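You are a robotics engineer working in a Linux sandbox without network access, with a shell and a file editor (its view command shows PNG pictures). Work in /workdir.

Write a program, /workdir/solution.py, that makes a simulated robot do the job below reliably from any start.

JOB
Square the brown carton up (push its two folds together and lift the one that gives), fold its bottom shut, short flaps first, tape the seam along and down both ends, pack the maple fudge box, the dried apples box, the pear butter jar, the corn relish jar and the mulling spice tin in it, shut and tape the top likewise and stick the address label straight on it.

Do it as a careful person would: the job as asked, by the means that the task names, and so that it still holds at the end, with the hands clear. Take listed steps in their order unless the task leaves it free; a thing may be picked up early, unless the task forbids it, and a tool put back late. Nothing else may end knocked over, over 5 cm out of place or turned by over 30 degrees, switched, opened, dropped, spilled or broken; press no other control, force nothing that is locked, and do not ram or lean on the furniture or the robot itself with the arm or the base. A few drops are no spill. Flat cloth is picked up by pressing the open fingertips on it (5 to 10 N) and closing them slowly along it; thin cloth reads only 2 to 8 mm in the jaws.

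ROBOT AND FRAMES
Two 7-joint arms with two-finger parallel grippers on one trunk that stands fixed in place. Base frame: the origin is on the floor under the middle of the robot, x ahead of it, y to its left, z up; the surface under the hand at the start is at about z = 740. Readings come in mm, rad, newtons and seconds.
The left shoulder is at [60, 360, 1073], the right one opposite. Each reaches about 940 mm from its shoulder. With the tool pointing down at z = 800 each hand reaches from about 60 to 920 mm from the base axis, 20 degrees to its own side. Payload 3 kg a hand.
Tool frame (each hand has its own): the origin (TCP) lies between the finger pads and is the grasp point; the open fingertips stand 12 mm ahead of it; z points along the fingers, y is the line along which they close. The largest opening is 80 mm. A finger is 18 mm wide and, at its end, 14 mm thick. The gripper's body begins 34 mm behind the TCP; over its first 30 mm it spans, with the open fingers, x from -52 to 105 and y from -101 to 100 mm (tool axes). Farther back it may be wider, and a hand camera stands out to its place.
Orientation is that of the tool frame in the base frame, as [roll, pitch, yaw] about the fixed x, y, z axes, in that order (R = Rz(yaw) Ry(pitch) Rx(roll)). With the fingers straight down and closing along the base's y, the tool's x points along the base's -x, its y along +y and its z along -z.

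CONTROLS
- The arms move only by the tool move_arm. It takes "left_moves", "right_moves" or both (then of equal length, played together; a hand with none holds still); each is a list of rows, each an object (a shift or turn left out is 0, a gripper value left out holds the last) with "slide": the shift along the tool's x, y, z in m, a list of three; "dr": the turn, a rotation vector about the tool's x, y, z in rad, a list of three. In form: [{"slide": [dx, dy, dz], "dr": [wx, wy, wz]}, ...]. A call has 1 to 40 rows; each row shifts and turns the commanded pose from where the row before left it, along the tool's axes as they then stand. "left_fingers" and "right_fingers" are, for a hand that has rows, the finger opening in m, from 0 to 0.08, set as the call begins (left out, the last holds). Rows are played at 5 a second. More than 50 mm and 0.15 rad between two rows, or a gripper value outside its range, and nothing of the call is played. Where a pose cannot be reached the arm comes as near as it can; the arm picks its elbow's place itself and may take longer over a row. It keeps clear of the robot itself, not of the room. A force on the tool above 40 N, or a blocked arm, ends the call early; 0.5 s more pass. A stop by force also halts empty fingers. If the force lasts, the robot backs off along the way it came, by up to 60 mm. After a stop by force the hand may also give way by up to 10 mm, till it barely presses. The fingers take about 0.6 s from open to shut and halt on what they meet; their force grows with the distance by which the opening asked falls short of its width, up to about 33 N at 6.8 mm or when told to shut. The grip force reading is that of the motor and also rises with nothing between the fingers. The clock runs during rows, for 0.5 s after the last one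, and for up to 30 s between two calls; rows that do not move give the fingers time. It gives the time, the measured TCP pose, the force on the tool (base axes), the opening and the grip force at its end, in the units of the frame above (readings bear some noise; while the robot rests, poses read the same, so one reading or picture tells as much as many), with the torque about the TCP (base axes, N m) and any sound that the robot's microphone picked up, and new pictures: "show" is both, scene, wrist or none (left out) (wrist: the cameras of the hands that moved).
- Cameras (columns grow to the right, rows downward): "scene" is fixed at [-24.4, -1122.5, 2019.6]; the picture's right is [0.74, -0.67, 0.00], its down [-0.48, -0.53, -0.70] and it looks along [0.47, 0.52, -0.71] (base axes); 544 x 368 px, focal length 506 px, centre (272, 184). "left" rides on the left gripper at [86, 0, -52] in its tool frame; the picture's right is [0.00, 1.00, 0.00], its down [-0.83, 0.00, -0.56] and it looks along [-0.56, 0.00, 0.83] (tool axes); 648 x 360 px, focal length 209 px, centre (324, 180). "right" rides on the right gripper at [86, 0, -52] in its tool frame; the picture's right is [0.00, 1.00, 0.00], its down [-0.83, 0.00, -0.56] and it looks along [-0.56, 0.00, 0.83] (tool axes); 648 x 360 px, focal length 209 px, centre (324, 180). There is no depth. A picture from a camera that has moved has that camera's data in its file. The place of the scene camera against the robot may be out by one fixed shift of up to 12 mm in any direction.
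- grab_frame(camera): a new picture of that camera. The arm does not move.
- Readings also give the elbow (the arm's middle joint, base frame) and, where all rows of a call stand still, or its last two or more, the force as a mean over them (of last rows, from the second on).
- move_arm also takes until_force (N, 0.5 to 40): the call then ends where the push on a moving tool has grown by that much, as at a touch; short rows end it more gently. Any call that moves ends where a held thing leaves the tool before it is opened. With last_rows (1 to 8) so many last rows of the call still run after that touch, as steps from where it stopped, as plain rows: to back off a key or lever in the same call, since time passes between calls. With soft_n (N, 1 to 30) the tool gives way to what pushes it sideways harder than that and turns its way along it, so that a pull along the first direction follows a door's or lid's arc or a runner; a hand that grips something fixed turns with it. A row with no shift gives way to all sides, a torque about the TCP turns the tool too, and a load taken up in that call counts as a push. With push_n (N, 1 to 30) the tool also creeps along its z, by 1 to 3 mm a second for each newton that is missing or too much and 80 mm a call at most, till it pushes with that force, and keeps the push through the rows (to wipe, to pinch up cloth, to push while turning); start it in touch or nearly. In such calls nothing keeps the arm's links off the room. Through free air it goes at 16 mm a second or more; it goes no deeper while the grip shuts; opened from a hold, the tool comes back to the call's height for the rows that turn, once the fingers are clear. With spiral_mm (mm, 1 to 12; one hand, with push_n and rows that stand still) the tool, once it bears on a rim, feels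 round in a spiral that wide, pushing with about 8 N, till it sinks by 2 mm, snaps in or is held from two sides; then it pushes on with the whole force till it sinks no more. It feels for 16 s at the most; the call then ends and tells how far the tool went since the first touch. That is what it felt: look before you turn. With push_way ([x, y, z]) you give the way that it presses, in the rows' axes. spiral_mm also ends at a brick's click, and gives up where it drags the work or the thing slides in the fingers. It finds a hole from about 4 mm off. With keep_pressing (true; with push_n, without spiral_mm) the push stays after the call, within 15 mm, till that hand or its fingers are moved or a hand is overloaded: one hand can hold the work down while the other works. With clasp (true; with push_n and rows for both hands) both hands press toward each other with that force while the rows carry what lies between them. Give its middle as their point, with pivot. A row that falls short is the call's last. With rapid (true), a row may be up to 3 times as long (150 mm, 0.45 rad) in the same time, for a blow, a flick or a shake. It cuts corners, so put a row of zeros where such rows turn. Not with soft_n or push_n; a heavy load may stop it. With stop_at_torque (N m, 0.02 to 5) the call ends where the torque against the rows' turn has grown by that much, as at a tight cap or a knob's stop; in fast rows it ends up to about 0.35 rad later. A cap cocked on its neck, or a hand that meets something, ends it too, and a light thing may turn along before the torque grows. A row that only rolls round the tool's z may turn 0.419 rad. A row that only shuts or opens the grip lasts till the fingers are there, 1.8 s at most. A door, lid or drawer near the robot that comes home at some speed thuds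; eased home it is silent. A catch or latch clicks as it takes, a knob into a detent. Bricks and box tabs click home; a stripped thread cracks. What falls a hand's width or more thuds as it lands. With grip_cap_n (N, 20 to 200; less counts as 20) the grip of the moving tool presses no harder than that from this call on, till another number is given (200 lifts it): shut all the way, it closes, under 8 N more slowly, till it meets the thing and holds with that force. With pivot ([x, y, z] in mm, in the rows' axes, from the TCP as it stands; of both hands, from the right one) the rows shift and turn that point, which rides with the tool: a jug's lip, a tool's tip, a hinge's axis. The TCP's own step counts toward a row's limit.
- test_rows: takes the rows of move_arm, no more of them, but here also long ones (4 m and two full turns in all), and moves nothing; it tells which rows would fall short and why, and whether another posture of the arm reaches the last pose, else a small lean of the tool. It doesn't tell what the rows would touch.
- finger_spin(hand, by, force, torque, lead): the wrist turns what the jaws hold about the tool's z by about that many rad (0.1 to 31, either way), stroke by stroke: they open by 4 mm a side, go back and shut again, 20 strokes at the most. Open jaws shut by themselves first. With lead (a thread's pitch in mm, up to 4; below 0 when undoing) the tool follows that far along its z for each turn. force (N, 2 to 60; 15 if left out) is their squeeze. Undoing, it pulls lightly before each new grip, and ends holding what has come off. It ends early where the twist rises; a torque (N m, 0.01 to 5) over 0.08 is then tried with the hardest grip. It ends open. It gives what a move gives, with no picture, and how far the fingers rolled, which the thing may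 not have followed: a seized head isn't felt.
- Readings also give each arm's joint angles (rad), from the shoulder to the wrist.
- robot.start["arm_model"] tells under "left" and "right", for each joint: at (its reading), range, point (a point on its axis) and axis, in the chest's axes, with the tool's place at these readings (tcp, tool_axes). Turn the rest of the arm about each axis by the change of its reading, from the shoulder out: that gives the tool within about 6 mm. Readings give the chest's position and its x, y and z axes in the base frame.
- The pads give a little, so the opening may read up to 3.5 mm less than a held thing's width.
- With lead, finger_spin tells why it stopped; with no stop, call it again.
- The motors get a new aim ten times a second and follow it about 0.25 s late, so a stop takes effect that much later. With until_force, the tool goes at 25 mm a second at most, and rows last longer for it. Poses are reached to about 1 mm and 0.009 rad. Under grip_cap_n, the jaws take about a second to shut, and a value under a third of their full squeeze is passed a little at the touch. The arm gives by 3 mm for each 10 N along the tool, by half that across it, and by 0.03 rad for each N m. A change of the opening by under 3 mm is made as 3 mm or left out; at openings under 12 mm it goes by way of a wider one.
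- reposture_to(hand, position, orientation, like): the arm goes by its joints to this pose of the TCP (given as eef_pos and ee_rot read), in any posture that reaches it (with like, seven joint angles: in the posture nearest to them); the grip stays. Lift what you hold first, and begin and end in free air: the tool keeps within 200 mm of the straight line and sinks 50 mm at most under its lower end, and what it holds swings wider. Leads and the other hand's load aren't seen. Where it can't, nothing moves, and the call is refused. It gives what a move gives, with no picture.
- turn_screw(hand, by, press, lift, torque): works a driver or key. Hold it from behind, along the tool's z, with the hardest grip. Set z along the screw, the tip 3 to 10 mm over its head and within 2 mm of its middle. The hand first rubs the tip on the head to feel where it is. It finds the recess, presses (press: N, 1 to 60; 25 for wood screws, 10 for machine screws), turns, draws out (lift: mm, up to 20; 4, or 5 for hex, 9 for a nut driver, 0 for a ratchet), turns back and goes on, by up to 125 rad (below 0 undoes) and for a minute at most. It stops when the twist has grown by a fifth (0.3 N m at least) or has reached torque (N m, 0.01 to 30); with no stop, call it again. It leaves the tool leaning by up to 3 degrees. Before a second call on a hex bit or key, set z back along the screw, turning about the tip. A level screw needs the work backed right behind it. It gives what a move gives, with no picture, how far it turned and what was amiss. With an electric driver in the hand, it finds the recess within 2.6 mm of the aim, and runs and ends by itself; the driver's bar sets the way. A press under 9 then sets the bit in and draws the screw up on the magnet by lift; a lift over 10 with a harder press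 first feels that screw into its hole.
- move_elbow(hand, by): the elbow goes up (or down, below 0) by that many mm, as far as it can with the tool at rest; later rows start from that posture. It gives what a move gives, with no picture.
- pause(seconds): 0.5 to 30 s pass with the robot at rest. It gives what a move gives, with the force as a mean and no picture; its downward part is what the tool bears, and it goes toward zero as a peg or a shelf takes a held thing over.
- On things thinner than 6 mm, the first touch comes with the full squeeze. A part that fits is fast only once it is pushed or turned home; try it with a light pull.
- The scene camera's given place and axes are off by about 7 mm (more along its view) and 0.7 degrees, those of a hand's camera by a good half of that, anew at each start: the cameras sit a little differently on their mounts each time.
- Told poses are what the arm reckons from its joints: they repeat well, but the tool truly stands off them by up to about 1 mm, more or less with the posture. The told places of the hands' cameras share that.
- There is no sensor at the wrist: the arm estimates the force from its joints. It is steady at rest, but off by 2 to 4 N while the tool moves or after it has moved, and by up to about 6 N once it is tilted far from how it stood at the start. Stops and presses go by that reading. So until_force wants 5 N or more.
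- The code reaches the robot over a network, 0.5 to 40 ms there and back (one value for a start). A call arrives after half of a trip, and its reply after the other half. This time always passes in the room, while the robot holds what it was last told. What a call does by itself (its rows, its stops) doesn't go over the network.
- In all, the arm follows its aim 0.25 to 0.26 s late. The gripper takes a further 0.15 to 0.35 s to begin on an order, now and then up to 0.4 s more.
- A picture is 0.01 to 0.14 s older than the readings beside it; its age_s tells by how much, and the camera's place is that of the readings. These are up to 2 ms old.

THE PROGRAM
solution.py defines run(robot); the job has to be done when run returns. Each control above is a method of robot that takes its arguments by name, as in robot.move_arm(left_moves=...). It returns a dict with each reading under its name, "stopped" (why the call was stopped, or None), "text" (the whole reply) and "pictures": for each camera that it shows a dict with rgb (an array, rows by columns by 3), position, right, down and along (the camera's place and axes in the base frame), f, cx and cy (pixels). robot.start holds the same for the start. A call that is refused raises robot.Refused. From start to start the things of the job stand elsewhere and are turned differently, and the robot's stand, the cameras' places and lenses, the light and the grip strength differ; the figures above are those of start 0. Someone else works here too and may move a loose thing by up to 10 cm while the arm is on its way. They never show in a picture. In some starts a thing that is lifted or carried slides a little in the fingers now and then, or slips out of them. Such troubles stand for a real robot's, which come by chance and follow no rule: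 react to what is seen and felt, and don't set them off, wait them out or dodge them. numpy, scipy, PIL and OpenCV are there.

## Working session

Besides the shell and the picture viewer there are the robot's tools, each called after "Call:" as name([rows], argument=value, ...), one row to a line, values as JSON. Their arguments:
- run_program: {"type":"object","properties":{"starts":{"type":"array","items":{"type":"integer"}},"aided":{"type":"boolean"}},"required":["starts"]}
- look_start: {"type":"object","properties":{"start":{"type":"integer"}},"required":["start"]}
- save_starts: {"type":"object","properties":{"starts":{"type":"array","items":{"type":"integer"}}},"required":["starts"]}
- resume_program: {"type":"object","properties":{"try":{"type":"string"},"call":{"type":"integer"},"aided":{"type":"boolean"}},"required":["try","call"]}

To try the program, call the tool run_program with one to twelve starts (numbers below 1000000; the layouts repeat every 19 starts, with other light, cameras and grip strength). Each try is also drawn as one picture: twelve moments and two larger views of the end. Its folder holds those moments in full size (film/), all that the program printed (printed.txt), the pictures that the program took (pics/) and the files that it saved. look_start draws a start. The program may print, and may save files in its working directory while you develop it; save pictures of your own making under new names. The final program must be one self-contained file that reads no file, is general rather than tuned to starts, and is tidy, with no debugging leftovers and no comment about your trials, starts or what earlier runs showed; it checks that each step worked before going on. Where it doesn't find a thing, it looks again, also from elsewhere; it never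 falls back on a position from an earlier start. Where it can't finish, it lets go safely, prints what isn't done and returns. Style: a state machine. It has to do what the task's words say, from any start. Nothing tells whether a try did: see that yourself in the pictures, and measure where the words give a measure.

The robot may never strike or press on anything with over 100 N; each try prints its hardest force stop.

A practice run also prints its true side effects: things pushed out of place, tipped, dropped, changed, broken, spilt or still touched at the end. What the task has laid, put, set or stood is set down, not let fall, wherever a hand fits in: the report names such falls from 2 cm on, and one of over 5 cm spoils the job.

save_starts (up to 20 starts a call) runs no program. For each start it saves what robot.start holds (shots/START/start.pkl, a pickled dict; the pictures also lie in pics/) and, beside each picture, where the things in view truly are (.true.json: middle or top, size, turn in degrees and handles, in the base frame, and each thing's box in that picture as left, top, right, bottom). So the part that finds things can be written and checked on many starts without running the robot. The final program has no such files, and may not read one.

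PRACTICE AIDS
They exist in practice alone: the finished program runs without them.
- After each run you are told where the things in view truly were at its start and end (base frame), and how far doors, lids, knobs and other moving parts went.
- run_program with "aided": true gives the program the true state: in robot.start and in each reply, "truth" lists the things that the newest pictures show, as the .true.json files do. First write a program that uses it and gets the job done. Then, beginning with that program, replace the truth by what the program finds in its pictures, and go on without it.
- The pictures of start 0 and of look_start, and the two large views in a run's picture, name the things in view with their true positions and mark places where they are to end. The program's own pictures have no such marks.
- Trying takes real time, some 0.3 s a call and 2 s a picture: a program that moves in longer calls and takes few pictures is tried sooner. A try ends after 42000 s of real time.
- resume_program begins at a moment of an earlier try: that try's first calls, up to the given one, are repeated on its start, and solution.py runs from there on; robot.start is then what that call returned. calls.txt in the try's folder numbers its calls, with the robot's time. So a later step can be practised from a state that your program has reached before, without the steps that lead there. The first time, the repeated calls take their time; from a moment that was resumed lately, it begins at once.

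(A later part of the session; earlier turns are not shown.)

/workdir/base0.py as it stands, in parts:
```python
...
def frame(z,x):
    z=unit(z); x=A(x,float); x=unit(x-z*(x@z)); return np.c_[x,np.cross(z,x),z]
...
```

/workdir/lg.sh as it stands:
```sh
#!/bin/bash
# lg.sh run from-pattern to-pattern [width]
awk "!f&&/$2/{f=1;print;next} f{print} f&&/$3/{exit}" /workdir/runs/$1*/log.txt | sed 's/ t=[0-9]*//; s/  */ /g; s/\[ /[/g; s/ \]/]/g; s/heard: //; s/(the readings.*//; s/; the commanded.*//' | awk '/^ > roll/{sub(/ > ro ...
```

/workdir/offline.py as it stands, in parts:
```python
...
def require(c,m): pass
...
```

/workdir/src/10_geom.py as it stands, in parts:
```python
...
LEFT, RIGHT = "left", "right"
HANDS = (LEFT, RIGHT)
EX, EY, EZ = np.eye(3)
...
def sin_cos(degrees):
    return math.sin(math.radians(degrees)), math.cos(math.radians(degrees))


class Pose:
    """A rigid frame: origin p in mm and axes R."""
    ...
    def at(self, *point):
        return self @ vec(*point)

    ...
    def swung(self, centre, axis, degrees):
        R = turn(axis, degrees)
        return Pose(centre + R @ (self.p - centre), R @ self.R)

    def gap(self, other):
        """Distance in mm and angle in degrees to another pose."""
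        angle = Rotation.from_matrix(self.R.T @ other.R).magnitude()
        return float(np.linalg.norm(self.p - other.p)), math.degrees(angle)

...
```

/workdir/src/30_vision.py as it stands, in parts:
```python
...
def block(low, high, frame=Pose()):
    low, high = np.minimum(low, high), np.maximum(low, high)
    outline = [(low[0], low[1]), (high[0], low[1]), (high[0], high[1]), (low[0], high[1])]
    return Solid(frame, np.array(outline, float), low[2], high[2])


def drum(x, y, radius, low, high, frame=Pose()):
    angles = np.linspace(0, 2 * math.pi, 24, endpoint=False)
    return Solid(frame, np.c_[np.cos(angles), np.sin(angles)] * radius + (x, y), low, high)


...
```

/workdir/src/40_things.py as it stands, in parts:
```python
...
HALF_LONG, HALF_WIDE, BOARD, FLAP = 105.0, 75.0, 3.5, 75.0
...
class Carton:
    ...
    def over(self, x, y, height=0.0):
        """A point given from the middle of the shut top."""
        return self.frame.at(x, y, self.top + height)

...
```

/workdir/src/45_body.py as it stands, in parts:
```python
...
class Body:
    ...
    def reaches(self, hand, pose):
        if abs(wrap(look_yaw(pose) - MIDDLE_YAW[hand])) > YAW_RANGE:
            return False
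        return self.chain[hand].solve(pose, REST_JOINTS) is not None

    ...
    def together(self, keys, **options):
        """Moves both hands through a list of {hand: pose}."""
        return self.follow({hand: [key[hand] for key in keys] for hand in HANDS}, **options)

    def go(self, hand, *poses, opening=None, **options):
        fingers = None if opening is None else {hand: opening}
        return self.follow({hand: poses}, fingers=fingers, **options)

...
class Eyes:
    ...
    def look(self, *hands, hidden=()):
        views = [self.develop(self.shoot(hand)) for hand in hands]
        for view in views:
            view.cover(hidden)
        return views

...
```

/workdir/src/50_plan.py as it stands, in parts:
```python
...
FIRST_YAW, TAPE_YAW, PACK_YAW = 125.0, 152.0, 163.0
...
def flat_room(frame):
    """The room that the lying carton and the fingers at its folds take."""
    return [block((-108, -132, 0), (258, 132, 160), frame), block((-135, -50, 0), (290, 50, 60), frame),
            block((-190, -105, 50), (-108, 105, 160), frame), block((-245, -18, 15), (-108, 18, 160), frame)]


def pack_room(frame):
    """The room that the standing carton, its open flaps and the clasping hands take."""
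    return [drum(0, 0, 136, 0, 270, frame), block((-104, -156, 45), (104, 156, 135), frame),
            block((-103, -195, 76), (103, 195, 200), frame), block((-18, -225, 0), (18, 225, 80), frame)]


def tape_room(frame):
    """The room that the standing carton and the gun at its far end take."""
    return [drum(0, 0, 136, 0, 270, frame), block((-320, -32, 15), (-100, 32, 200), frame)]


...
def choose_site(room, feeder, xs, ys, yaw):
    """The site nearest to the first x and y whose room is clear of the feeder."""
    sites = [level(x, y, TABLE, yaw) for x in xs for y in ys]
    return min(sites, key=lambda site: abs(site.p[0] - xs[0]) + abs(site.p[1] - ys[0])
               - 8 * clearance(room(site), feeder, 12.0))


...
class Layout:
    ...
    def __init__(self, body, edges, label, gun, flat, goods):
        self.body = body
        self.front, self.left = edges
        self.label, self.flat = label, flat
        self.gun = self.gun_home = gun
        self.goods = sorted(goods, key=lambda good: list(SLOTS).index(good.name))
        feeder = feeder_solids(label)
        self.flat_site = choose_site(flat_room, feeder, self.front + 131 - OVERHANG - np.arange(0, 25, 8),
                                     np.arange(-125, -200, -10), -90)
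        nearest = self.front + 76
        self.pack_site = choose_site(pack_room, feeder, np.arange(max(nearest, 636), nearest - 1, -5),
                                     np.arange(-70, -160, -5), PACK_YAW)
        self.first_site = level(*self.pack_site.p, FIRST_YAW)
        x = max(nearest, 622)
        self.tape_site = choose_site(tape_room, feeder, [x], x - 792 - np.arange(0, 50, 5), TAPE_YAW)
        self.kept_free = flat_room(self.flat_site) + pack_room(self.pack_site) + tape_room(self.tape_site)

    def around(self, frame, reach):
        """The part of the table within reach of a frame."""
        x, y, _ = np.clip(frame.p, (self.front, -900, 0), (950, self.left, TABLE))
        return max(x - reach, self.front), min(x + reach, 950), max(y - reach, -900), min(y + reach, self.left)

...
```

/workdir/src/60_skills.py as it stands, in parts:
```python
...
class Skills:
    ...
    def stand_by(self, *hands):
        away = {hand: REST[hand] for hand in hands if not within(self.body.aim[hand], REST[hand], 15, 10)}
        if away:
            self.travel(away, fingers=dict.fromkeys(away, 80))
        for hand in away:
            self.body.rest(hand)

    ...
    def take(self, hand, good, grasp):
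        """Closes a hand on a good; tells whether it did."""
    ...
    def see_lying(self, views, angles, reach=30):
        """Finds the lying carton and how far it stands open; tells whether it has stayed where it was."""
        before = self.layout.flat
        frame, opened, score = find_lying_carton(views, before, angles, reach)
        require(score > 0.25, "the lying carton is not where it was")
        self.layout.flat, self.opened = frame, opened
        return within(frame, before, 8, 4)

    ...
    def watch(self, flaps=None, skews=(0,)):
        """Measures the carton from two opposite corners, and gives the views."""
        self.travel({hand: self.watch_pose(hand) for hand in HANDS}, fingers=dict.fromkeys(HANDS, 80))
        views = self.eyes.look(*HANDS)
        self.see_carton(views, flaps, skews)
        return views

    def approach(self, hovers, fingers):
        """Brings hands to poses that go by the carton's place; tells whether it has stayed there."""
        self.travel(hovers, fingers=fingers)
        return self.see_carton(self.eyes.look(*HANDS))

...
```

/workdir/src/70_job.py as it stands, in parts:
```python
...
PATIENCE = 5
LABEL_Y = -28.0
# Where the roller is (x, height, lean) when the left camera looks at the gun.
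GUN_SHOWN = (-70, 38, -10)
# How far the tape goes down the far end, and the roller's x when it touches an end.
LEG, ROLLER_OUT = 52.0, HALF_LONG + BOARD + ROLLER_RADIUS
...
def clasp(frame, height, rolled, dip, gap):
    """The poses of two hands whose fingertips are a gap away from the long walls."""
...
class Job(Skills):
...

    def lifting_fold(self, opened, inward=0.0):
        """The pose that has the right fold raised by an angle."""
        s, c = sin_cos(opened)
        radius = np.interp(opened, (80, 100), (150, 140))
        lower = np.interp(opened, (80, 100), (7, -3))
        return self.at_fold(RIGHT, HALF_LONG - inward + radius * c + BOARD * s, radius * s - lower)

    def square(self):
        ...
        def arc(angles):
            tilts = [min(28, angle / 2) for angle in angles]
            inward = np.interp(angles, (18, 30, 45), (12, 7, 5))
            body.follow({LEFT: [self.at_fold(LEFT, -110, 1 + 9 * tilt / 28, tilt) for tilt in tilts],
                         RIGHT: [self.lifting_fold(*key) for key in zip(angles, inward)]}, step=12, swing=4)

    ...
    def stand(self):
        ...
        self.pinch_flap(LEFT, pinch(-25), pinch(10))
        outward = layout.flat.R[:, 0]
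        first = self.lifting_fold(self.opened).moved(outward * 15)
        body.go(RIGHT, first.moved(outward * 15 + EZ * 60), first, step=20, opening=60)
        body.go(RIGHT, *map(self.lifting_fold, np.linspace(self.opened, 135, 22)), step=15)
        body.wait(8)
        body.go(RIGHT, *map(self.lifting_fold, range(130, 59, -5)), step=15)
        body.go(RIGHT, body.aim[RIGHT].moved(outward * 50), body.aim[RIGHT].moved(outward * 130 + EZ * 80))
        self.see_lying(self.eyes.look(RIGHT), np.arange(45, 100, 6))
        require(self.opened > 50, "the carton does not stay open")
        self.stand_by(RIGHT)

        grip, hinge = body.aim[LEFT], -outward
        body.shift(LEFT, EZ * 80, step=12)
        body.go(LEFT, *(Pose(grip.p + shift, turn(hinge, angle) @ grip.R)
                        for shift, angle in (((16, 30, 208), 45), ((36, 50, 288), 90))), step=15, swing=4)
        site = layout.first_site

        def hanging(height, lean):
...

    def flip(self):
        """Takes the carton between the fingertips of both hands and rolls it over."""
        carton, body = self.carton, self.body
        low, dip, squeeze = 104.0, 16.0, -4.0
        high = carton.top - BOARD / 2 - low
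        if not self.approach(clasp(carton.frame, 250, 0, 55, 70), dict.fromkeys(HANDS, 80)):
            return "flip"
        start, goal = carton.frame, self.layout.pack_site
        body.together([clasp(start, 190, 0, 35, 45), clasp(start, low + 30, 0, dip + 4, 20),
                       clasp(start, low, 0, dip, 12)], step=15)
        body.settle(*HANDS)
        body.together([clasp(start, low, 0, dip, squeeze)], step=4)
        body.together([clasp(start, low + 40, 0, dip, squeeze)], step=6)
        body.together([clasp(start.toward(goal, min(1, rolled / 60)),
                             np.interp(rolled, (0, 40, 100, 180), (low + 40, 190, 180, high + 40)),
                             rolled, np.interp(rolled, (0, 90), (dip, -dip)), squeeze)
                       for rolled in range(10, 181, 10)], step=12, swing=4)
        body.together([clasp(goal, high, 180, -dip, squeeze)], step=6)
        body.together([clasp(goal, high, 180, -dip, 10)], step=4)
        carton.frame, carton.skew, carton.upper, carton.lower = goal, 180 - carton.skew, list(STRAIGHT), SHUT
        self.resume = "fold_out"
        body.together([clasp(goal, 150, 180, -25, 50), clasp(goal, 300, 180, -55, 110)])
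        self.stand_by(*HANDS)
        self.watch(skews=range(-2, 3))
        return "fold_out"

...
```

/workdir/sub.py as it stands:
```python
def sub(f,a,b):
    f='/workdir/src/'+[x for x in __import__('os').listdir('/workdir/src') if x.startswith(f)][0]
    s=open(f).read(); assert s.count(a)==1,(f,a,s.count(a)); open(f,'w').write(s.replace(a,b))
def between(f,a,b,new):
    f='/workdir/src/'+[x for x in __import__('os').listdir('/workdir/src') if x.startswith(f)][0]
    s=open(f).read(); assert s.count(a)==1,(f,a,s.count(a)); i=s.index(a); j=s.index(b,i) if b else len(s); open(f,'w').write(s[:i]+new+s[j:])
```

```bash
cd /workdir && ./lg.sh 091_start48 '== square' '== bottom_short' 200 | grep -v "^   (" | head -32; ls runs/091_start48/pics | sed -n '1,200p' | tr '\n' ' ' | cut -c1-900; cat strip.py; cat src/30_vision.py
```

```text
== square #99 [1 -13 2 135 0 58 3] [17 18 -5 118 2 43 10]
 #100 L[632 2 822] e[-0.5 -0.8 -0.1] F[-0.6 -0.9 0.] w59.9 R[643 -409 821] e[0.3 -0.4 -1.2] F[-0.8 -0.5 0.8] w59.6 
 >#102 see_lying [634.9 -130.] -88.4 op3 true [-2.1 -0.8 2.] yaw-1 tilt0 kw178 lw2 rw2 sc0.39 3.1s
 #103 L[631 -1 758] e[-0.1 0.2 0.5] F[-0.8 -0.4 0.9] w59.9 R[642 -409 759] e[-0.3 0. 0.9] F[-0.8 0.8 -0.8] w59.6 
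 #104 L[635 0 752] e[3.8 13.4 2.2] F[-2.1 26.5 10.6] w59.9 R[641 -378 755] e[-0.2 -14.1 1.] F[-0.2 -27.7 1.2] w59.6 
 #105 L[636 2 753] e[4.6 13.1 2.3] F[-0.2 24.5 9.4] w59.9 R[641 -370 795] e[-0.1 -9.3 1.4] F[-0.2 -20.2 2.2] w59.6 
 #106 L[632 -4 755] e[0.5 2.4 -1.1] F[-0.1 2.9 0.7] w60.2 R[639 -281 891] e[-0.4 0.2 0.7] F[0.7 -2.6 -1.6] w59.6 
 #107 L[632 -6 754] e[0.7 2.4 -0.2] F[-0.5 4.6 2.1] w59.9 R[641 -375 807] e[-0.8 -1.7 0.6] F[-0.6 -4.5 1.6] w59.6 
 #108 L[631 15 891] e[0.3 1.4 -0.9] F[-0.9 0.1 -0.3] w59.9 R[642 -419 892] e[-1.3 0.1 0.] F[2.8 0. -1.4] w59.6 
 >#110 see_lying [632.5 -123.7] -87.8 op25 true [-0.8 -1.5 2.] yaw-0 tilt0 kw155 lw24 rw24 sc0.36 6.0s
 (85 s)
== stand #110 [14 34 18 99 -13 49 -48] [-7 20 1 119 0 39 -96]
 #111 L[628 21 911] e[1.2 0.5 -0.6] F[0.2 -0.5 0.2] w59.9 R[643 -412 891] e[-0.9 0.8 -0.7] F[0.5 0.3 -0.2] w59.6 
 #112 L[458 -166 741] e[-0.6 -0.2 -0.7] F[-6.1 0.5 4.8] w28.0 
 >#114 see_lying [633.1 -128.9] -88.3 op26 true - kw155 lw24 rw24 sc0.51 3.1s
 #115 L[514 -167 742] e[0.5 0.8 0.2] F[-6.4 0.8 5.1] w28.0 
 #116 L[514 -167 742] e[0.5 0.8 0.1] F[-6.2 1. 5.1] w3.4 g32 
 #117 R[641 -394 812] e[0.2 0.2 1.] F[-1.3 -0.8 -0.5] w59.6 
 #118 R[633 -147 854] e[-0.3 -0.3 0.5] F[-1.3 0.5 -2.] w59.6 
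 #119 
 #120 R[639 -321 876] e[0.2 -0.1 0.7] F[0.1 0.3 0.6] w59.6 
 #121 R[643 -451 955] e[0.2 -0.2 0.5] F[-1.1 -1.3 -1.2] w59.6 
 >#122 see_lying [651.9 -128.6] -90.2 op68 true - ft0 kw155 lw24 rw24 sc0.33 3.5s
 #123 R[540 -481 1060] e[0.5 -0.6 0.2] F[1.2 0.6 -1.9] w79.5 
 #124 repose R[540 -481 1060] e[0. -0.1 0.2] F[1. 0.6 -1.4] w79.5 
 #125 L[514 -166 821] e[0.3 1. -0.6] F[-7. 0.5 3.5] w3.4 
 #126 L[550 -116 1030] e[0.6 1. -0.2] F[-1. -0.3 -1.] w3.4 
 #127 L[584 -128 1025] e[-0.2 0.2 -0.4] F[-0.9 0.6 -0.5] w3.4 
 #128 L[585 -127 992] e[0.5 0.8 0.6] F[-2.1 0.2 3.5] w3.4 
 #129 L[585 -127 990] e[0.4 0.7 -0.6] F[-1.5 0.4 1.3] w30.2 
 #130 L[585 -127 1070] e[0.4 0.8 -0.4] F[0.9 0.1 0.6] w30.2 
000_left.json 000_left.png 000_right.json 000_right.png 000_scene.json 000_scene.png 002_left.json 002_left.png 003_right.json 003_right.png 006_left.json 006_left.png 007_right.json 007_right.png 010_left.json 010_left.png 011_right.json 011_right.png 017_left.json 017_left.png 028_left.json 028_left.png 031_left.json 031_left.png 043_left.json 043_left.png 045_left.json 045_left.png 057_left.json 057_left.png 063_right.json 063_right.png 074_right.json 074_right.png 079_left.json 079_left.png 090_left.json 090_left.png 093_left.json 093_left.png 097_left.json 097_left.png 100_left.json 100_left.png 110_left.json 110_left.png 115_right.json 115_right.png 117_right.json 117_right.png 124_right.json 124_right.png 127_left.json 127_left.png 128_right.json 128_right.png 137_left.json 137_left.png 138_right.json 138_right.png 142_left.json 142_left.png 143_right.json 143_right.png 152_right.
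#!/usr/bin/env python3
# strip.py run cam n scale cols [crop] [rot]
import sys,glob
from PIL import Image
run,cam,n,sc,cols=sys.argv[1],sys.argv[2],sys.argv[3],float(sys.argv[4]),int(sys.argv[5])
d=sorted(glob.glob(f'/workdir/runs/{run}*'))[-1]
fs=sorted(glob.glob(f'{d}/pics/*{cam}.png'),key=lambda f:(int(f.split('/')[-1].split('_')[0]),f))
if ':' in n: a,b=n.split(':'); fs=fs[int(a) if a else None:int(b) if b else None]
elif ',' in n: fs=[fs[int(k)] for k in n.split(',') if k]
else: fs=fs[-int(n):]
ims=[]
from PIL import ImageDraw
for f in fs:
    im=Image.open(f).convert('RGB')
    if len(sys.argv)>6 and sys.argv[6]!='-': im=im.crop(tuple(map(int,sys.argv[6].split(','))))
    if len(sys.argv)>7: im=im.rotate(180)
    im=im.resize((int(im.width*sc),int(im.height*sc)),Image.LANCZOS); ImageDraw.Draw(im).text((3,3),f.split('/')[-1][:-4],fill=(0,0,255)); ims.append(im)
w=max(i.width for i in ims); h=max(i.height for i in ims)
W=Image.new('RGB',(w*min(cols,len(ims)),h*((len(ims)+cols-1)//cols)))
for j,i in enumerate(ims): W.paste(i,((j%cols)*w,(j//cols)*h))
W.save('/workdir/v/a.png'); print(W.size)


# ---------------------------------------------------------------- solids

class Solid:
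    """A convex outline, drawn out from low to high along the z of its frame."""

    def __init__(self, frame, outline, low, high):
        count = len(outline)
        self.corners = frame @ np.vstack([np.c_[outline, np.full(count, z)] for z in (low, high)])
        along = np.roll(outline, -1, 0) - outline
        sides = np.c_[along[:, 1], -along[:, 0], np.zeros(count)]
        sides /= np.linalg.norm(sides, axis=1, keepdims=True)
        self.normals = np.vstack([sides, -EZ, EZ]) @ frame.R.T
        self.offsets = (self.corners @ self.normals.T).max(0)
        i = np.arange(count)
        j = (i + 1) % count
        self.ends = np.vstack([np.c_[i, j], np.c_[i, j] + count, np.c_[j, j + count]])
        self.faces = np.vstack([np.c_[i, 0 * i + count], np.c_[i, 0 * i + count + 1], np.c_[i, j]])

    def edges(self, eye, spacing):
        """Points on the edges that show from the eye, and their directions."""
        facing = (self.normals @ eye > self.offsets)[self.faces]
        sharp = (self.normals[self.faces[:, 0]] * self.normals[self.faces[:, 1]]).sum(1) < 0.7
        shown = (facing[:, 0] != facing[:, 1]) | (facing.all(1) & sharp)
        points, ways = [np.empty((0, 3))], [np.empty((0, 3))]
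        for a, b in self.corners[self.ends[shown]]:
            length = np.linalg.norm(b - a)
            if length > 4:
                count = max(1, round(length / spacing))
                points.append(a + np.outer((np.arange(count) + 0.5) / count, b - a))
                ways.append(np.tile((b - a) / length, (count, 1)))
        return np.vstack(points), np.vstack(ways)

    def hides(self, eye, points):
        """Which of the points lie in or behind this solid, seen from the eye."""
        rate = (points - eye) @ self.normals.T
        share = (self.offsets - 0.3 - self.normals @ eye) / np.where(rate == 0, 1e-9, rate)
        enter = np.where(rate < 0, share, 0).max(1)
        leave = np.where(rate >= 0, share, 1).min(1)
        return enter < np.minimum(leave, 1)

    def distance(self, points):
        """How far the points are outside, at least; below zero inside."""
        return (points @ self.normals.T - self.offsets).max(-1)

    def wire(self):
        """Points along all edges."""
        return np.vstack([np.linspace(a, b, 2 + int(np.linalg.norm(b - a) / 10))
                          for a, b in self.corners[self.ends]])


def block(low, high, frame=Pose()):
    low, high = np.minimum(low, high), np.maximum(low, high)
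    outline = [(low[0], low[1]), (high[0], low[1]), (high[0], high[1]), (low[0], high[1])]
    return Solid(frame, np.array(outline, float), low[2], high[2])


def drum(x, y, radius, low, high, frame=Pose()):
    angles = np.linspace(0, 2 * math.pi, 24, endpoint=False)
    return Solid(frame, np.c_[np.cos(angles), np.sin(angles)] * radius + (x, y), low, high)


def clearance(these, those, enough=30.0):
    """The least gap between two lists of solids, counted up to enough."""
    least = enough
    for a, b in itertools.product(these, those):
        apart = np.maximum(a.corners.min(0) - b.corners.max(0), b.corners.min(0) - a.corners.max(0))
        if apart.max() < least:
            least = min(least, a.distance(b.wire).min(), b.distance(a.wire).min())
    return least


def hand_solids(opening, frame=Pose()):
    """The gripper: pads, fingers, body, the box on its back and the camera."""
    half = opening / 2
    parts = [((-10, s * half, -12), (10, s * (half + 15), 12)) for s in (1, -1)]
    parts += [((-11, s * half, -25), (11, s * (half + 21), -12)) for s in (1, -1)]
    parts += [((-11, s * half, -38), (11, s * (half + 28), -25)) for s in (1, -1)]
    parts += [((-18, -102, -58), (18, 102, -36)), ((-31, -102, -102), (31, 102, -58)),
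              ((-52, -15, -82), (-28, 15, -48)), ((75, -16, -106), (112, 16, -52))]
    return [block(low, high, frame) for low, high in parts]


# ---------------------------------------------------------------- pictures

WOOD = vec(205, 155, 95)
WAYS = 12


class View:
    """One picture, with the place of its camera."""

    def __init__(self, picture, mount=Pose(), gain=1.0):
        R = np.column_stack([picture[key] for key in ("right", "down", "along")])
        self.frame = Pose(picture["position"], Rotation.from_matrix(R).as_matrix()) @ mount
        self.f, self.centre = picture["f"], vec(picture["cx"], picture["cy"]) - 0.5
        self.rgb = np.asarray(picture["rgb"], np.float32) * np.float32(gain)
        self.free = np.zeros(self.rgb.shape[:2], np.uint8)
        self.free[2:-2, 2:-2] = 1
        self.maps = {}

    def pixels(self, points):
        local = (points - self.frame.p) @ self.frame.R
        depth = local[..., 2:]
        uv = local[..., :2] / np.maximum(depth, 5) * self.f + self.centre
        return np.where(depth > 5, uv, -1000)

    def rays(self, uv):
        local = np.c_[(uv - self.centre) / self.f, np.ones(len(uv))]
        return local / np.linalg.norm(local, axis=1, keepdims=True) @ self.frame.R.T

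    def cover(self, solids):
        """Takes the pixels that these solids fill out of the picture."""
        for solid in solids:
            uv = self.pixels(solid.wire)
            uv = np.clip(uv[uv[:, 0] != -1000], -5000, 5000)
            if len(uv) > 2:
                hull = cv2.convexHull(uv.astype(np.int32))
                cv2.fillConvexPoly(self.free, hull, 0)
                cv2.polylines(self.free, [hull], True, 0, 7)

    def read(self, image, points):
        """The image's values where a grid of points shows."""
        uv = self.pixels(points).astype(np.float32)
        return cv2.remap(image, uv[..., 0], uv[..., 1], cv2.INTER_LINEAR)

    def tones(self):
        """Brightness, redness and blueness, as logarithms against the wood."""
        if "tones" not in self.maps:
            r, g, b = np.moveaxis(np.log((self.rgb + 20) / (WOOD + 20)), 2, 0)
            self.maps["tones"] = np.dstack([(r + 2 * g + b) / 4, r - g, b - g]).astype(np.float32)
        return self.maps["tones"]

    def edge_maps(self, spread):
        """For each direction, how clearly (0 to 255) an edge runs within spread pixels."""
        if spread not in self.maps:
            if spread:
                size = np.ones((2 * spread + 1,) * 2, np.uint8)
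                maps = [cv2.GaussianBlur(cv2.dilate(m, size), (0, 0), 0.6 * spread)
                        for m in self.edge_maps(0)]
            else:
                steps = np.array([self.steps(math.pi * k / WAYS) for k in range(WAYS)])
                clear = np.maximum(steps - 0.6 * np.roll(steps, WAYS // 2, 0), 0)
                maps = np.tanh(np.log1p(clear / (3 * np.median(steps) + 0.002)) / 2) * self.free * 255
            self.maps[spread] = np.array(maps, np.uint8)
        return self.maps[spread]

    def steps(self, angle):
        x, y = np.meshgrid(np.arange(-6, 7), np.arange(-6, 7))
        along = x * math.cos(angle) + y * math.sin(angle)
        across = y * math.cos(angle) - x * math.sin(angle)
        kernel = across * np.exp(-along ** 2 / 12 - across ** 2 / 1.3)
        change = cv2.filter2D(self.tones(), -1, kernel / (kernel * across).sum())
        return np.sqrt(change ** 2 @ np.float32([1, 2, 2]))


def table_grid(xs, ys, z):
    x, y = np.meshgrid(xs, ys, indexing="ij")
    return np.dstack([x, y, np.full(x.shape, z)]).astype(float)


# ---------------------------------------------------------------- camera mounts

PAD_MIDDLE = vec(0, 5.2, 1.7)


def find_pads(views, guesses):
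    """The middles of the black pads: what stays dark in all of a hand's pictures."""
    brightest = np.max([view.rgb.max(2) for view in views], 0)
    dark = ndimage.binary_opening(brightest < 0.42 * np.median(brightest), iterations=2)
    labels, count = ndimage.label(ndimage.binary_fill_holes(dark))
    blobs = [np.argwhere(labels == i + 1)[:, ::-1] for i in range(count)]
    middles = [blob.mean(0) for blob in blobs if 800 < len(blob) < 2800]
    found = [[m for m in middles if np.linalg.norm(m - guess) < 45] for guess in guesses]
    return np.vstack(found) if all(len(near) == 1 for near in found) else None


def table_features(view):
    """Corner features of the table top, rectified so that they match between views."""
    grid = table_grid(np.arange(450, 1150), np.arange(-850, 450), TABLE + 15)
    grey = view.read(np.clip(view.rgb.mean(2), 0, 255), grid).astype(np.uint8)
    free = view.read(cv2.erode(view.free, np.ones((9, 9), np.uint8)), grid)
    keys, codes = cv2.SIFT_create(2500, contrastThreshold=0.015).detectAndCompute(grey, free)
    spots = np.array([(450 + key.pt[1], key.pt[0] - 850, TABLE + 15) for key in keys])
    return spots.reshape(-1, 3), codes


def matched_rays(views):
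    """For each two views, their indices and the rays (camera axes) to features in both."""
    features = [table_features(view) for view in views]
    for i, j in itertools.combinations(range(len(views)), 2):
        (a, a_codes), (b, b_codes) = features[i], features[j]
        if min(len(a), len(b)) < 10:
            continue
        near = (spatial.distance.cdist(a, b) < 60).astype(np.uint8)
        matches = [m[0] for m in cv2.BFMatcher().knnMatch(a_codes, b_codes, 2, mask=near)
                   if len(m) == 2 and m[0].distance < min(260, 0.7 * m[1].distance)]
        if matches:
            spots = a[[m.queryIdx for m in matches]], b[[m.trainIdx for m in matches]]
            yield [(k, views[k].rays(views[k].pixels(p)) @ views[k].frame.R)
                   for k, p in zip((i, j), spots)]


def find_mounts(shots):
    """How the hands' cameras truly sit against their told places, or None.

    shots holds (hand, view, tool pose, opening). The pads fix where a camera is,
    features seen from two places fix how it is turned.
    """
    views = [shot[1] for shot in shots]
    pads = {}
    for hand in HANDS:
        own = [shot for shot in shots if shot[0] == hand]
        _, view, tool, opening = own[0]
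        places = tool @ ((PAD_MIDDLE + (0, opening / 2, 0)) * np.array([(1, -1, 1), (1, 1, 1)]))
        seen = find_pads([shot[1] for shot in own], view.pixels(places))
        if seen is None:
            return None
        pads[hand] = view, places, seen
    pairs = list(matched_rays(views))

    def mounts_of(x):
        return {hand: Pose(v[:3], Rotation.from_rotvec(np.radians(v[3:])).as_matrix())
                for hand, v in zip(HANDS, x.reshape(2, 6))}

    def misfit(x):
        mounts = mounts_of(x)
        frames = [view.frame @ mounts[hand] for hand, view, _, _ in shots]
        parts = [x / np.tile([10, 10, 10, 0.3, 0.3, 0.3], 2)]
        for hand, (view, places, seen) in pads.items():
            local = (view.frame @ mounts[hand]).inv() @ places
            parts.append(4 * (local[:, :2] / local[:, 2:] * view.f + view.centre - seen).ravel())
        for (i, a_rays), (j, b_rays) in pairs:
            normal = np.cross(a_rays @ frames[i].R.T, b_rays @ frames[j].R.T)
            gap = normal @ (frames[j].p - frames[i].p) / np.linalg.norm(normal, axis=1)
            parts.append(np.sign(gap) * np.sqrt(0.3 * np.log1p((gap / tolerance) ** 2)))
        return np.concatenate(parts)

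    x = np.zeros(12)
    for tolerance in (20, 3, 1):
        x = optimize.least_squares(misfit, x).x
    return mounts_of(x)


# ---------------------------------------------------------------- fitting shapes

def outline(solids, frame, view, spacing, screens=()):
    """The visible edge points of a shape, in its own frame, and their ways in the picture."""
    eye = frame.inv() @ view.frame.p
    points, ways = map(np.vstack, zip(*(solid.edges(eye, spacing) for solid in solids)))
    shown = np.ones(len(points), bool)
    for solid in (*solids, *screens):
        shown &= ~solid.hides(eye, points)
    points, ways = points[shown], ways[shown]
    run = view.pixels(frame @ (points + ways)) - view.pixels(frame @ points)
    return points, np.round(np.arctan2(run[:, 1], run[:, 0]) * WAYS / math.pi).astype(int) % WAYS


def support(view, points, ways, spread):
    """Edge strength at rows of points, and which of them are in sight."""
    maps = view.edge_maps(spread)
    height, width = view.free.shape
    uv = np.clip(view.pixels(points), 0, (width - 1, height - 1)).astype(np.float32)
    u, v = uv[..., 0], uv[..., 1]
    strength = cv2.remap(maps.reshape(-1, width), u, v + np.float32(ways * height), cv2.INTER_LINEAR)
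    sight = cv2.remap(view.free, u, v, cv2.INTER_NEAREST)
    return strength * sight / np.float32(255), sight


def edge_score(solids, frame, views, spacing=6.0, screens=(), spread=0):
    """Mean edge strength on the shape's outline, and the length of it that is in sight."""
    total = count = 0.0
    for view in views:
        points, ways = outline(solids, frame, view, spacing, screens)
        if len(points):
            strength, sight = support(view, (frame @ points)[None], ways, spread)
            total, count = total + strength.sum(), count + sight.sum()
    return total / max(count, 1), count * spacing


def best_places(solids, frame, views, reach, step, turns, spread, spacing, keep=1):
    """The level places within reach of a frame where the shape's edges show best."""
    offsets = np.arange(-reach, reach + step / 2, step)
    shifts = table_grid(offsets, offsets, 0).reshape(-1, 1, 3)
    scores = np.zeros((len(turns), len(shifts)))
    for row, degrees in zip(scores, turns):
        turned = frame.swung(frame.p, EZ, degrees)
        count = np.full(len(shifts), 10.0)
        for view in views:
            points, ways = outline(solids, turned, view, spacing)
            if len(points):
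                strength, sight = support(view, turned @ points + shifts, ways, spread)
                row += strength.sum(1)
                count += sight.sum(1)
        row /= np.maximum(count, 0.85 * count[len(shifts) // 2])
    cube = scores.reshape(len(turns), len(offsets), len(offsets))
    peaks = np.flatnonzero(cube == ndimage.maximum_filter(cube, 3))
    peaks = peaks[np.argsort(-scores.flat[peaks])][:keep]
    return [frame.swung(frame.p, EZ, turns[k // len(shifts)]).moved(shifts[k % len(shifts), 0])
            for k in peaks]


def fit(solids, frame, views, reach, swing, spacing=6.0, keep=4):
    """Searches reach mm and swing degrees round a frame; gives the best frame and its score."""
    radius = max(np.linalg.norm(solid.corners[:, :2], axis=1).max() for solid in solids)
    per_mm = math.degrees(1 / radius)

    def turns(span, step):
        return np.arange(-math.ceil(span / step), math.ceil(span / step) + 1) * step

    step = 3.0 if reach < 50 else 5.0
    results = []
    for place in best_places(solids, frame, views, math.ceil(reach / step) * step, step,
                             turns(swing, 1.5 * step * per_mm), 2, 2 * spacing, keep):
        for fine, spread in ((1.25, 1), (0.4, 0)):
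            span = min(swing, 4 * fine * per_mm)
            place, = best_places(solids, place, views, 4 * fine, fine,
                                 turns(span, 1.34 * fine * per_mm), spread, spacing)
        results.append((place, edge_score(solids, place, views, spacing)[0]))
    return max(results, key=lambda result: result[1])
```

```bash
cd /workdir && cat > /tmp/e.py <<'EOF'
from sub import *
sub('70', '''    def lifting_fold(self, opened, inward=0.0):
        """The pose that has the right fold raised by an angle."""
        s, c = sin_cos(opened)
        radius = np.interp(opened, (80, 100), (150, 140))
        lower = np.interp(opened, (80, 100), (7, -3))
''', '''    def lifting_fold(self, opened, inward=0.0, under=22.0):
        """The pose that has the right fold raised by an angle, the fingertips some way under it."""
        s, c = sin_cos(opened)
        radius = np.interp(opened, (80, 100), (150, 140))
        lower = np.interp(opened, (75, 100), (under, -3))
''')
sub('70', 'RIGHT: [self.lifting_fold(*key) for key in zip(angles, inward)]}', 'RIGHT: [self.lifting_fold(*key, 7) for key in zip(angles, inward)]}')
sub('70', '''        self.see_lying(self.eyes.look(RIGHT), np.arange(45, 100, 6))
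        require(self.opened > 50, "the carton does not stay open")
''', '''        self.see_lying(self.eyes.look(RIGHT), np.arange(20, 105, 6))
        require(self.opened > 60, "the carton does not stay open")
''')
sub('50', '''def tape_room(frame):
    """The room that the standing carton and the gun at its far end take."""
    return [drum(0, 0, 136, 0, 270, frame), block((-320, -32, 15), (-100, 32, 200), frame)]
''', '''def tape_room(frame):
    """The room that the standing carton and the gun at its far end take."""
    return standing_room(frame) + [block((-320, -32, 15), (-100, 32, 200), frame)]
''')
sub('50', '''def pack_room(frame):
    """The room that the standing carton, its open flaps and the clasping hands take."""
    return [drum(0, 0, 136, 0, 270, frame), block((-104, -156, 45), (104, 156, 135), frame),
            block((-103, -195, 76), (103, 195, 200), frame), block((-18, -225, 0), (18, 225, 80), frame)]
''', '''def standing_room(frame):
    return [drum(0, 0, 136, 0, 270, frame)]


def pack_room(frame):
    """The room that the standing carton, its open flaps and the clasping hands take."""
    return standing_room(frame) + [
        block((-104, -156, 45), (104, 156, 135), frame), block((-103, -195, 76), (103, 195, 200), frame),
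        block((-18, -225, 0), (18, 225, 80), frame)]
''')
between('50', '        self.pack_site = choose_site', '    def around', '''        xs, ys = np.arange(max(nearest, 636), nearest - 1, -5), np.arange(-70, -160, -5)
        self.first_site = choose_site(standing_room, feeder, xs, ys, FIRST_YAW)
        self.pack_site = choose_site(pack_room, feeder, xs, ys, PACK_YAW)
        x = max(nearest, 622)
        self.tape_site = choose_site(tape_room, feeder, [x], x - 792 - np.arange(0, 50, 5), TAPE_YAW)
        self.kept_free = (flat_room(self.flat_site) + standing_room(self.first_site)
                          + pack_room(self.pack_site) + tape_room(self.tape_site))

''')
sub('70', '''    def flip(self):
        """Takes the carton between the fingertips of both hands and rolls it over."""
        carton, body = self.carton, self.body
        low, dip, squeeze = 104.0, 16.0, -4.0
        high = carton.top - BOARD / 2 - low
        if not self.approach(clasp(carton.frame, 250, 0, 55, 70), dict.fromkeys(HANDS, 80)):
            return "flip"
        start, goal = carton.frame, self.layout.pack_site
        body.together([clasp(start, 190, 0, 35, 45), clasp(start, low + 30, 0, dip + 4, 20),
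                       clasp(start, low, 0, dip, 12)], step=15)
''', '''    def swivel(self):
        """Pushes the carton's far end round, so that the left hand reaches its side."""
        carton, body = self.carton, self.body

        def pushing(frame, height, dip, gap):
            return clasp(frame @ Pose(-EX * 45), height, 0, dip, gap)[RIGHT]

        self.stand_by(LEFT)
        if self.approach({RIGHT: pushing(carton.frame, *CLASP_WAY[0])}, {RIGHT: 80}):
            body.go(RIGHT, *(pushing(carton.frame, *key) for key in CLASP_WAY), step=15)
            frames = [carton.frame.swung(carton.frame.at(140, 0, 0), EZ, angle) for angle in (0, 5, 10, 15)]
            body.go(RIGHT, *(pushing(frame, *CLASP_WAY[-1][:2], 0) for frame in frames), step=4)
            carton.frame = frames[-1]
            body.go(RIGHT, *(pushing(carton.frame, *key) for key in CLASP_WAY[::-1]), step=15)
            self.watch()
        return "flip"

    def flip(self):
        """Takes the carton between the fingertips of both hands and rolls it over."""
        carton, body = self.carton, self.body
        (low, dip, _), squeeze = CLASP_WAY[-1], -4.0
        high = carton.top - BOARD / 2 - low

        def way_down():
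            return [clasp(carton.frame, height, 0, *key) for height, *key in CLASP_WAY]

        hover = way_down()[0]
        if not all(body.reaches(LEFT, poses[LEFT]) for poses in way_down() + [clasp(carton.frame, 290, 0, 55, 70)]):
            return "swivel"
        if not self.approach(hover, dict.fromkeys(HANDS, 80)):
            return "flip"
        start, goal = carton.frame, self.layout.pack_site
        body.together(way_down()[1:], step=15)
''')
sub('70', '''LABEL_Y = -28.0
''', '''LABEL_Y = -28.0
# How the hands come down beside the carton to clasp it: height, dip and gap.
CLASP_WAY = ((250, 55, 70), (190, 35, 45), (134, 20, 20), (104, 16, 12))
''')
EOF
python3 /tmp/e.py; cat /tmp/o1.py; cat offline.py
```

```text
import sys; sys.path.insert(0,'/workdir')
exec(open('/workdir/offline.py').read())
for i in map(int,sys.argv[1:]): simulate(i,limit=12)
"""runs the job on a stand-in robot with perfect perception; tells reach and clearances"""
import glob,pickle,sys,time
from dev import truth0
for f in sorted(glob.glob('/workdir/src/[0-9]*.py')): exec(compile(open(f).read(),f,'exec'))
np.set_printoptions(precision=0,suppress=True,linewidth=200)
S0=pickle.load(open('/workdir/shots/0/start.pkl','rb'))
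CH={h:Chain(S0['arm_model'][h],Pose(S0['chest position'])) for h in HANDS}
Q0={h:np.array(S0[h+'_joint angles']) for h in HANDS}
src=open('/workdir/fake.py').read(); exec(src[src.index('def _parts'):src.index('def log_call')].replace("print(s.n,s.tag,","(fails or bad or s.loud) and print(' ',s.n,s.tag,").replace("print(s.n,'repose',None if q is None else np.degrees(q).round()); ",""))
Fake.loud=False
class Never(Exception): pass
Fake.Refused=Never
EDGE={0:(540,350),1:(540,350),8:(540,300),9:(540,300),11:(540,300),10:(540,350),13:(590,450),17:(590,450),12:(540,450),15:(540,450),18:(540,450)}
def require(c,m): pass
Eyes.look=lambda s,*h,**k:[]
Eyes.shoot=lambda s,h:None
Body.heard=lambda s,x:True
for n in ('see_good','see_label','see_carton','see_gun','holds'): setattr(Skills,n,lambda *a,**k:True)
Skills.see_lying=lambda s,v,a,r=0:(setattr(s,'opened',75 if a[0]>40 else 23 if len(a)>1 else a[0]),True)[1]
Body.can_go=lambda s,h,*p:CH[h].solve(p[-1].moved(vec(-18,0,0)),s.joints(h),rounds=100) is not None
Skills.roller_push=lambda s,w:0
Carton.tape_shown=lambda s,v:[1,1,1]
DROOP=[0]
def _hang(s,v): s.gun_grip=GUN_GRIP.swung(GUN_GRIP.at(0,0,-6),EY,-DROOP[0])
Skills.see_gun_hanging=_hang
def _watch(s,*a,_w=Skills.watch,**k): return _w(s,*a,**k)
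Carton.find_label=lambda s,v:Pose()
Skills.bear_on=lambda s,p,lean,way,give:(lambda x:(s.roll((x,p[1],lean)),x)[1])(-118.5*way[0])
def _rp(s,keys,depth):
    for x,h,lean,f in keys:
        a,c=sin_cos(f); s.roll((x+c*2.7,h-a*2.7,lean),step=15)
    return 2.72
Skills.roll_pressing=_rp
def draw_out(s,good,hand,pose,shift,_d=Skills.draw_out): _d(s,good,hand,pose,shift); good.frame=good.frame.moved(shift/2)
Skills.draw_out=draw_out
_grip=Body.grip
Body.grip=lambda s,h,o,**k:_grip(s,h,47 if k.get('grip_cap_n')==20 else o,**k)
def simulate(i,limit=3,loud=(),GUN=None):
    T=truth0(i); fr=lambda n:level(*T[n]['centre'][:2],740,T[n]['yaw'])
    r=Fake(); r.limit=limit; job=Job(r); goods=the_goods()
    for g in goods: g.frame=fr(g.name)
    r.tag='survey'
    for st in STATIONS[:3]: job.visit(st)
    L=job.layout=Layout(job.body,EDGE.get(i,(540,400)),fr('address label')@level(0,0,0,90)@Pose((-57,0,0)),GUN or level(*[(720,-690,740,10),(770,-740,740,0),(660,-620,740,25)][i%3]),fr('brown carton'),goods)
    print('LAYOUT',i,L.pack_site.p[:2],L.tape_site.p[:2]); job.state='clear'
    while job.state:
        r.tag=job.state; r.loud=job.state in loud
        r.obst={'table':(Pose(),(L.front,-1000,700),(1200,L.left,740)),'feeder':(L.label,(0,-59,0),(141,59,75))}
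        if job.state in('drag','square','stand'): del r.obst['table']
        if job.state in('label',): del r.obst['feeder']
        if job.state not in('clear','pack'):
            for g in goods:
                if not g.packed: r.obst[g.name[:3]]=(g.frame,(-g.shape.length/2,-g.shape.width/2,0),(g.shape.length/2,g.shape.width/2,g.shape.height))
        r.obst['card']=(Pose((950,-320,740),turn(EY,20)),(0,-220,0),(10,220,300))
        r.held={}
        if job.state in('hang_gun','start_tape','run_tape','stow_gun') and job.gun_grip:
            r.held[RIGHT]=job.gun_grip.inv()@np.vstack([p.wire for p in gun_solids()[1:3]])
            c=job.carton; r.obst['carton']=(c.frame,(-108,-78,0),(108,78,c.top))
        job.step()
        if job.troubles: break
    print('   t',round(r.t),'calls',r.n)
```

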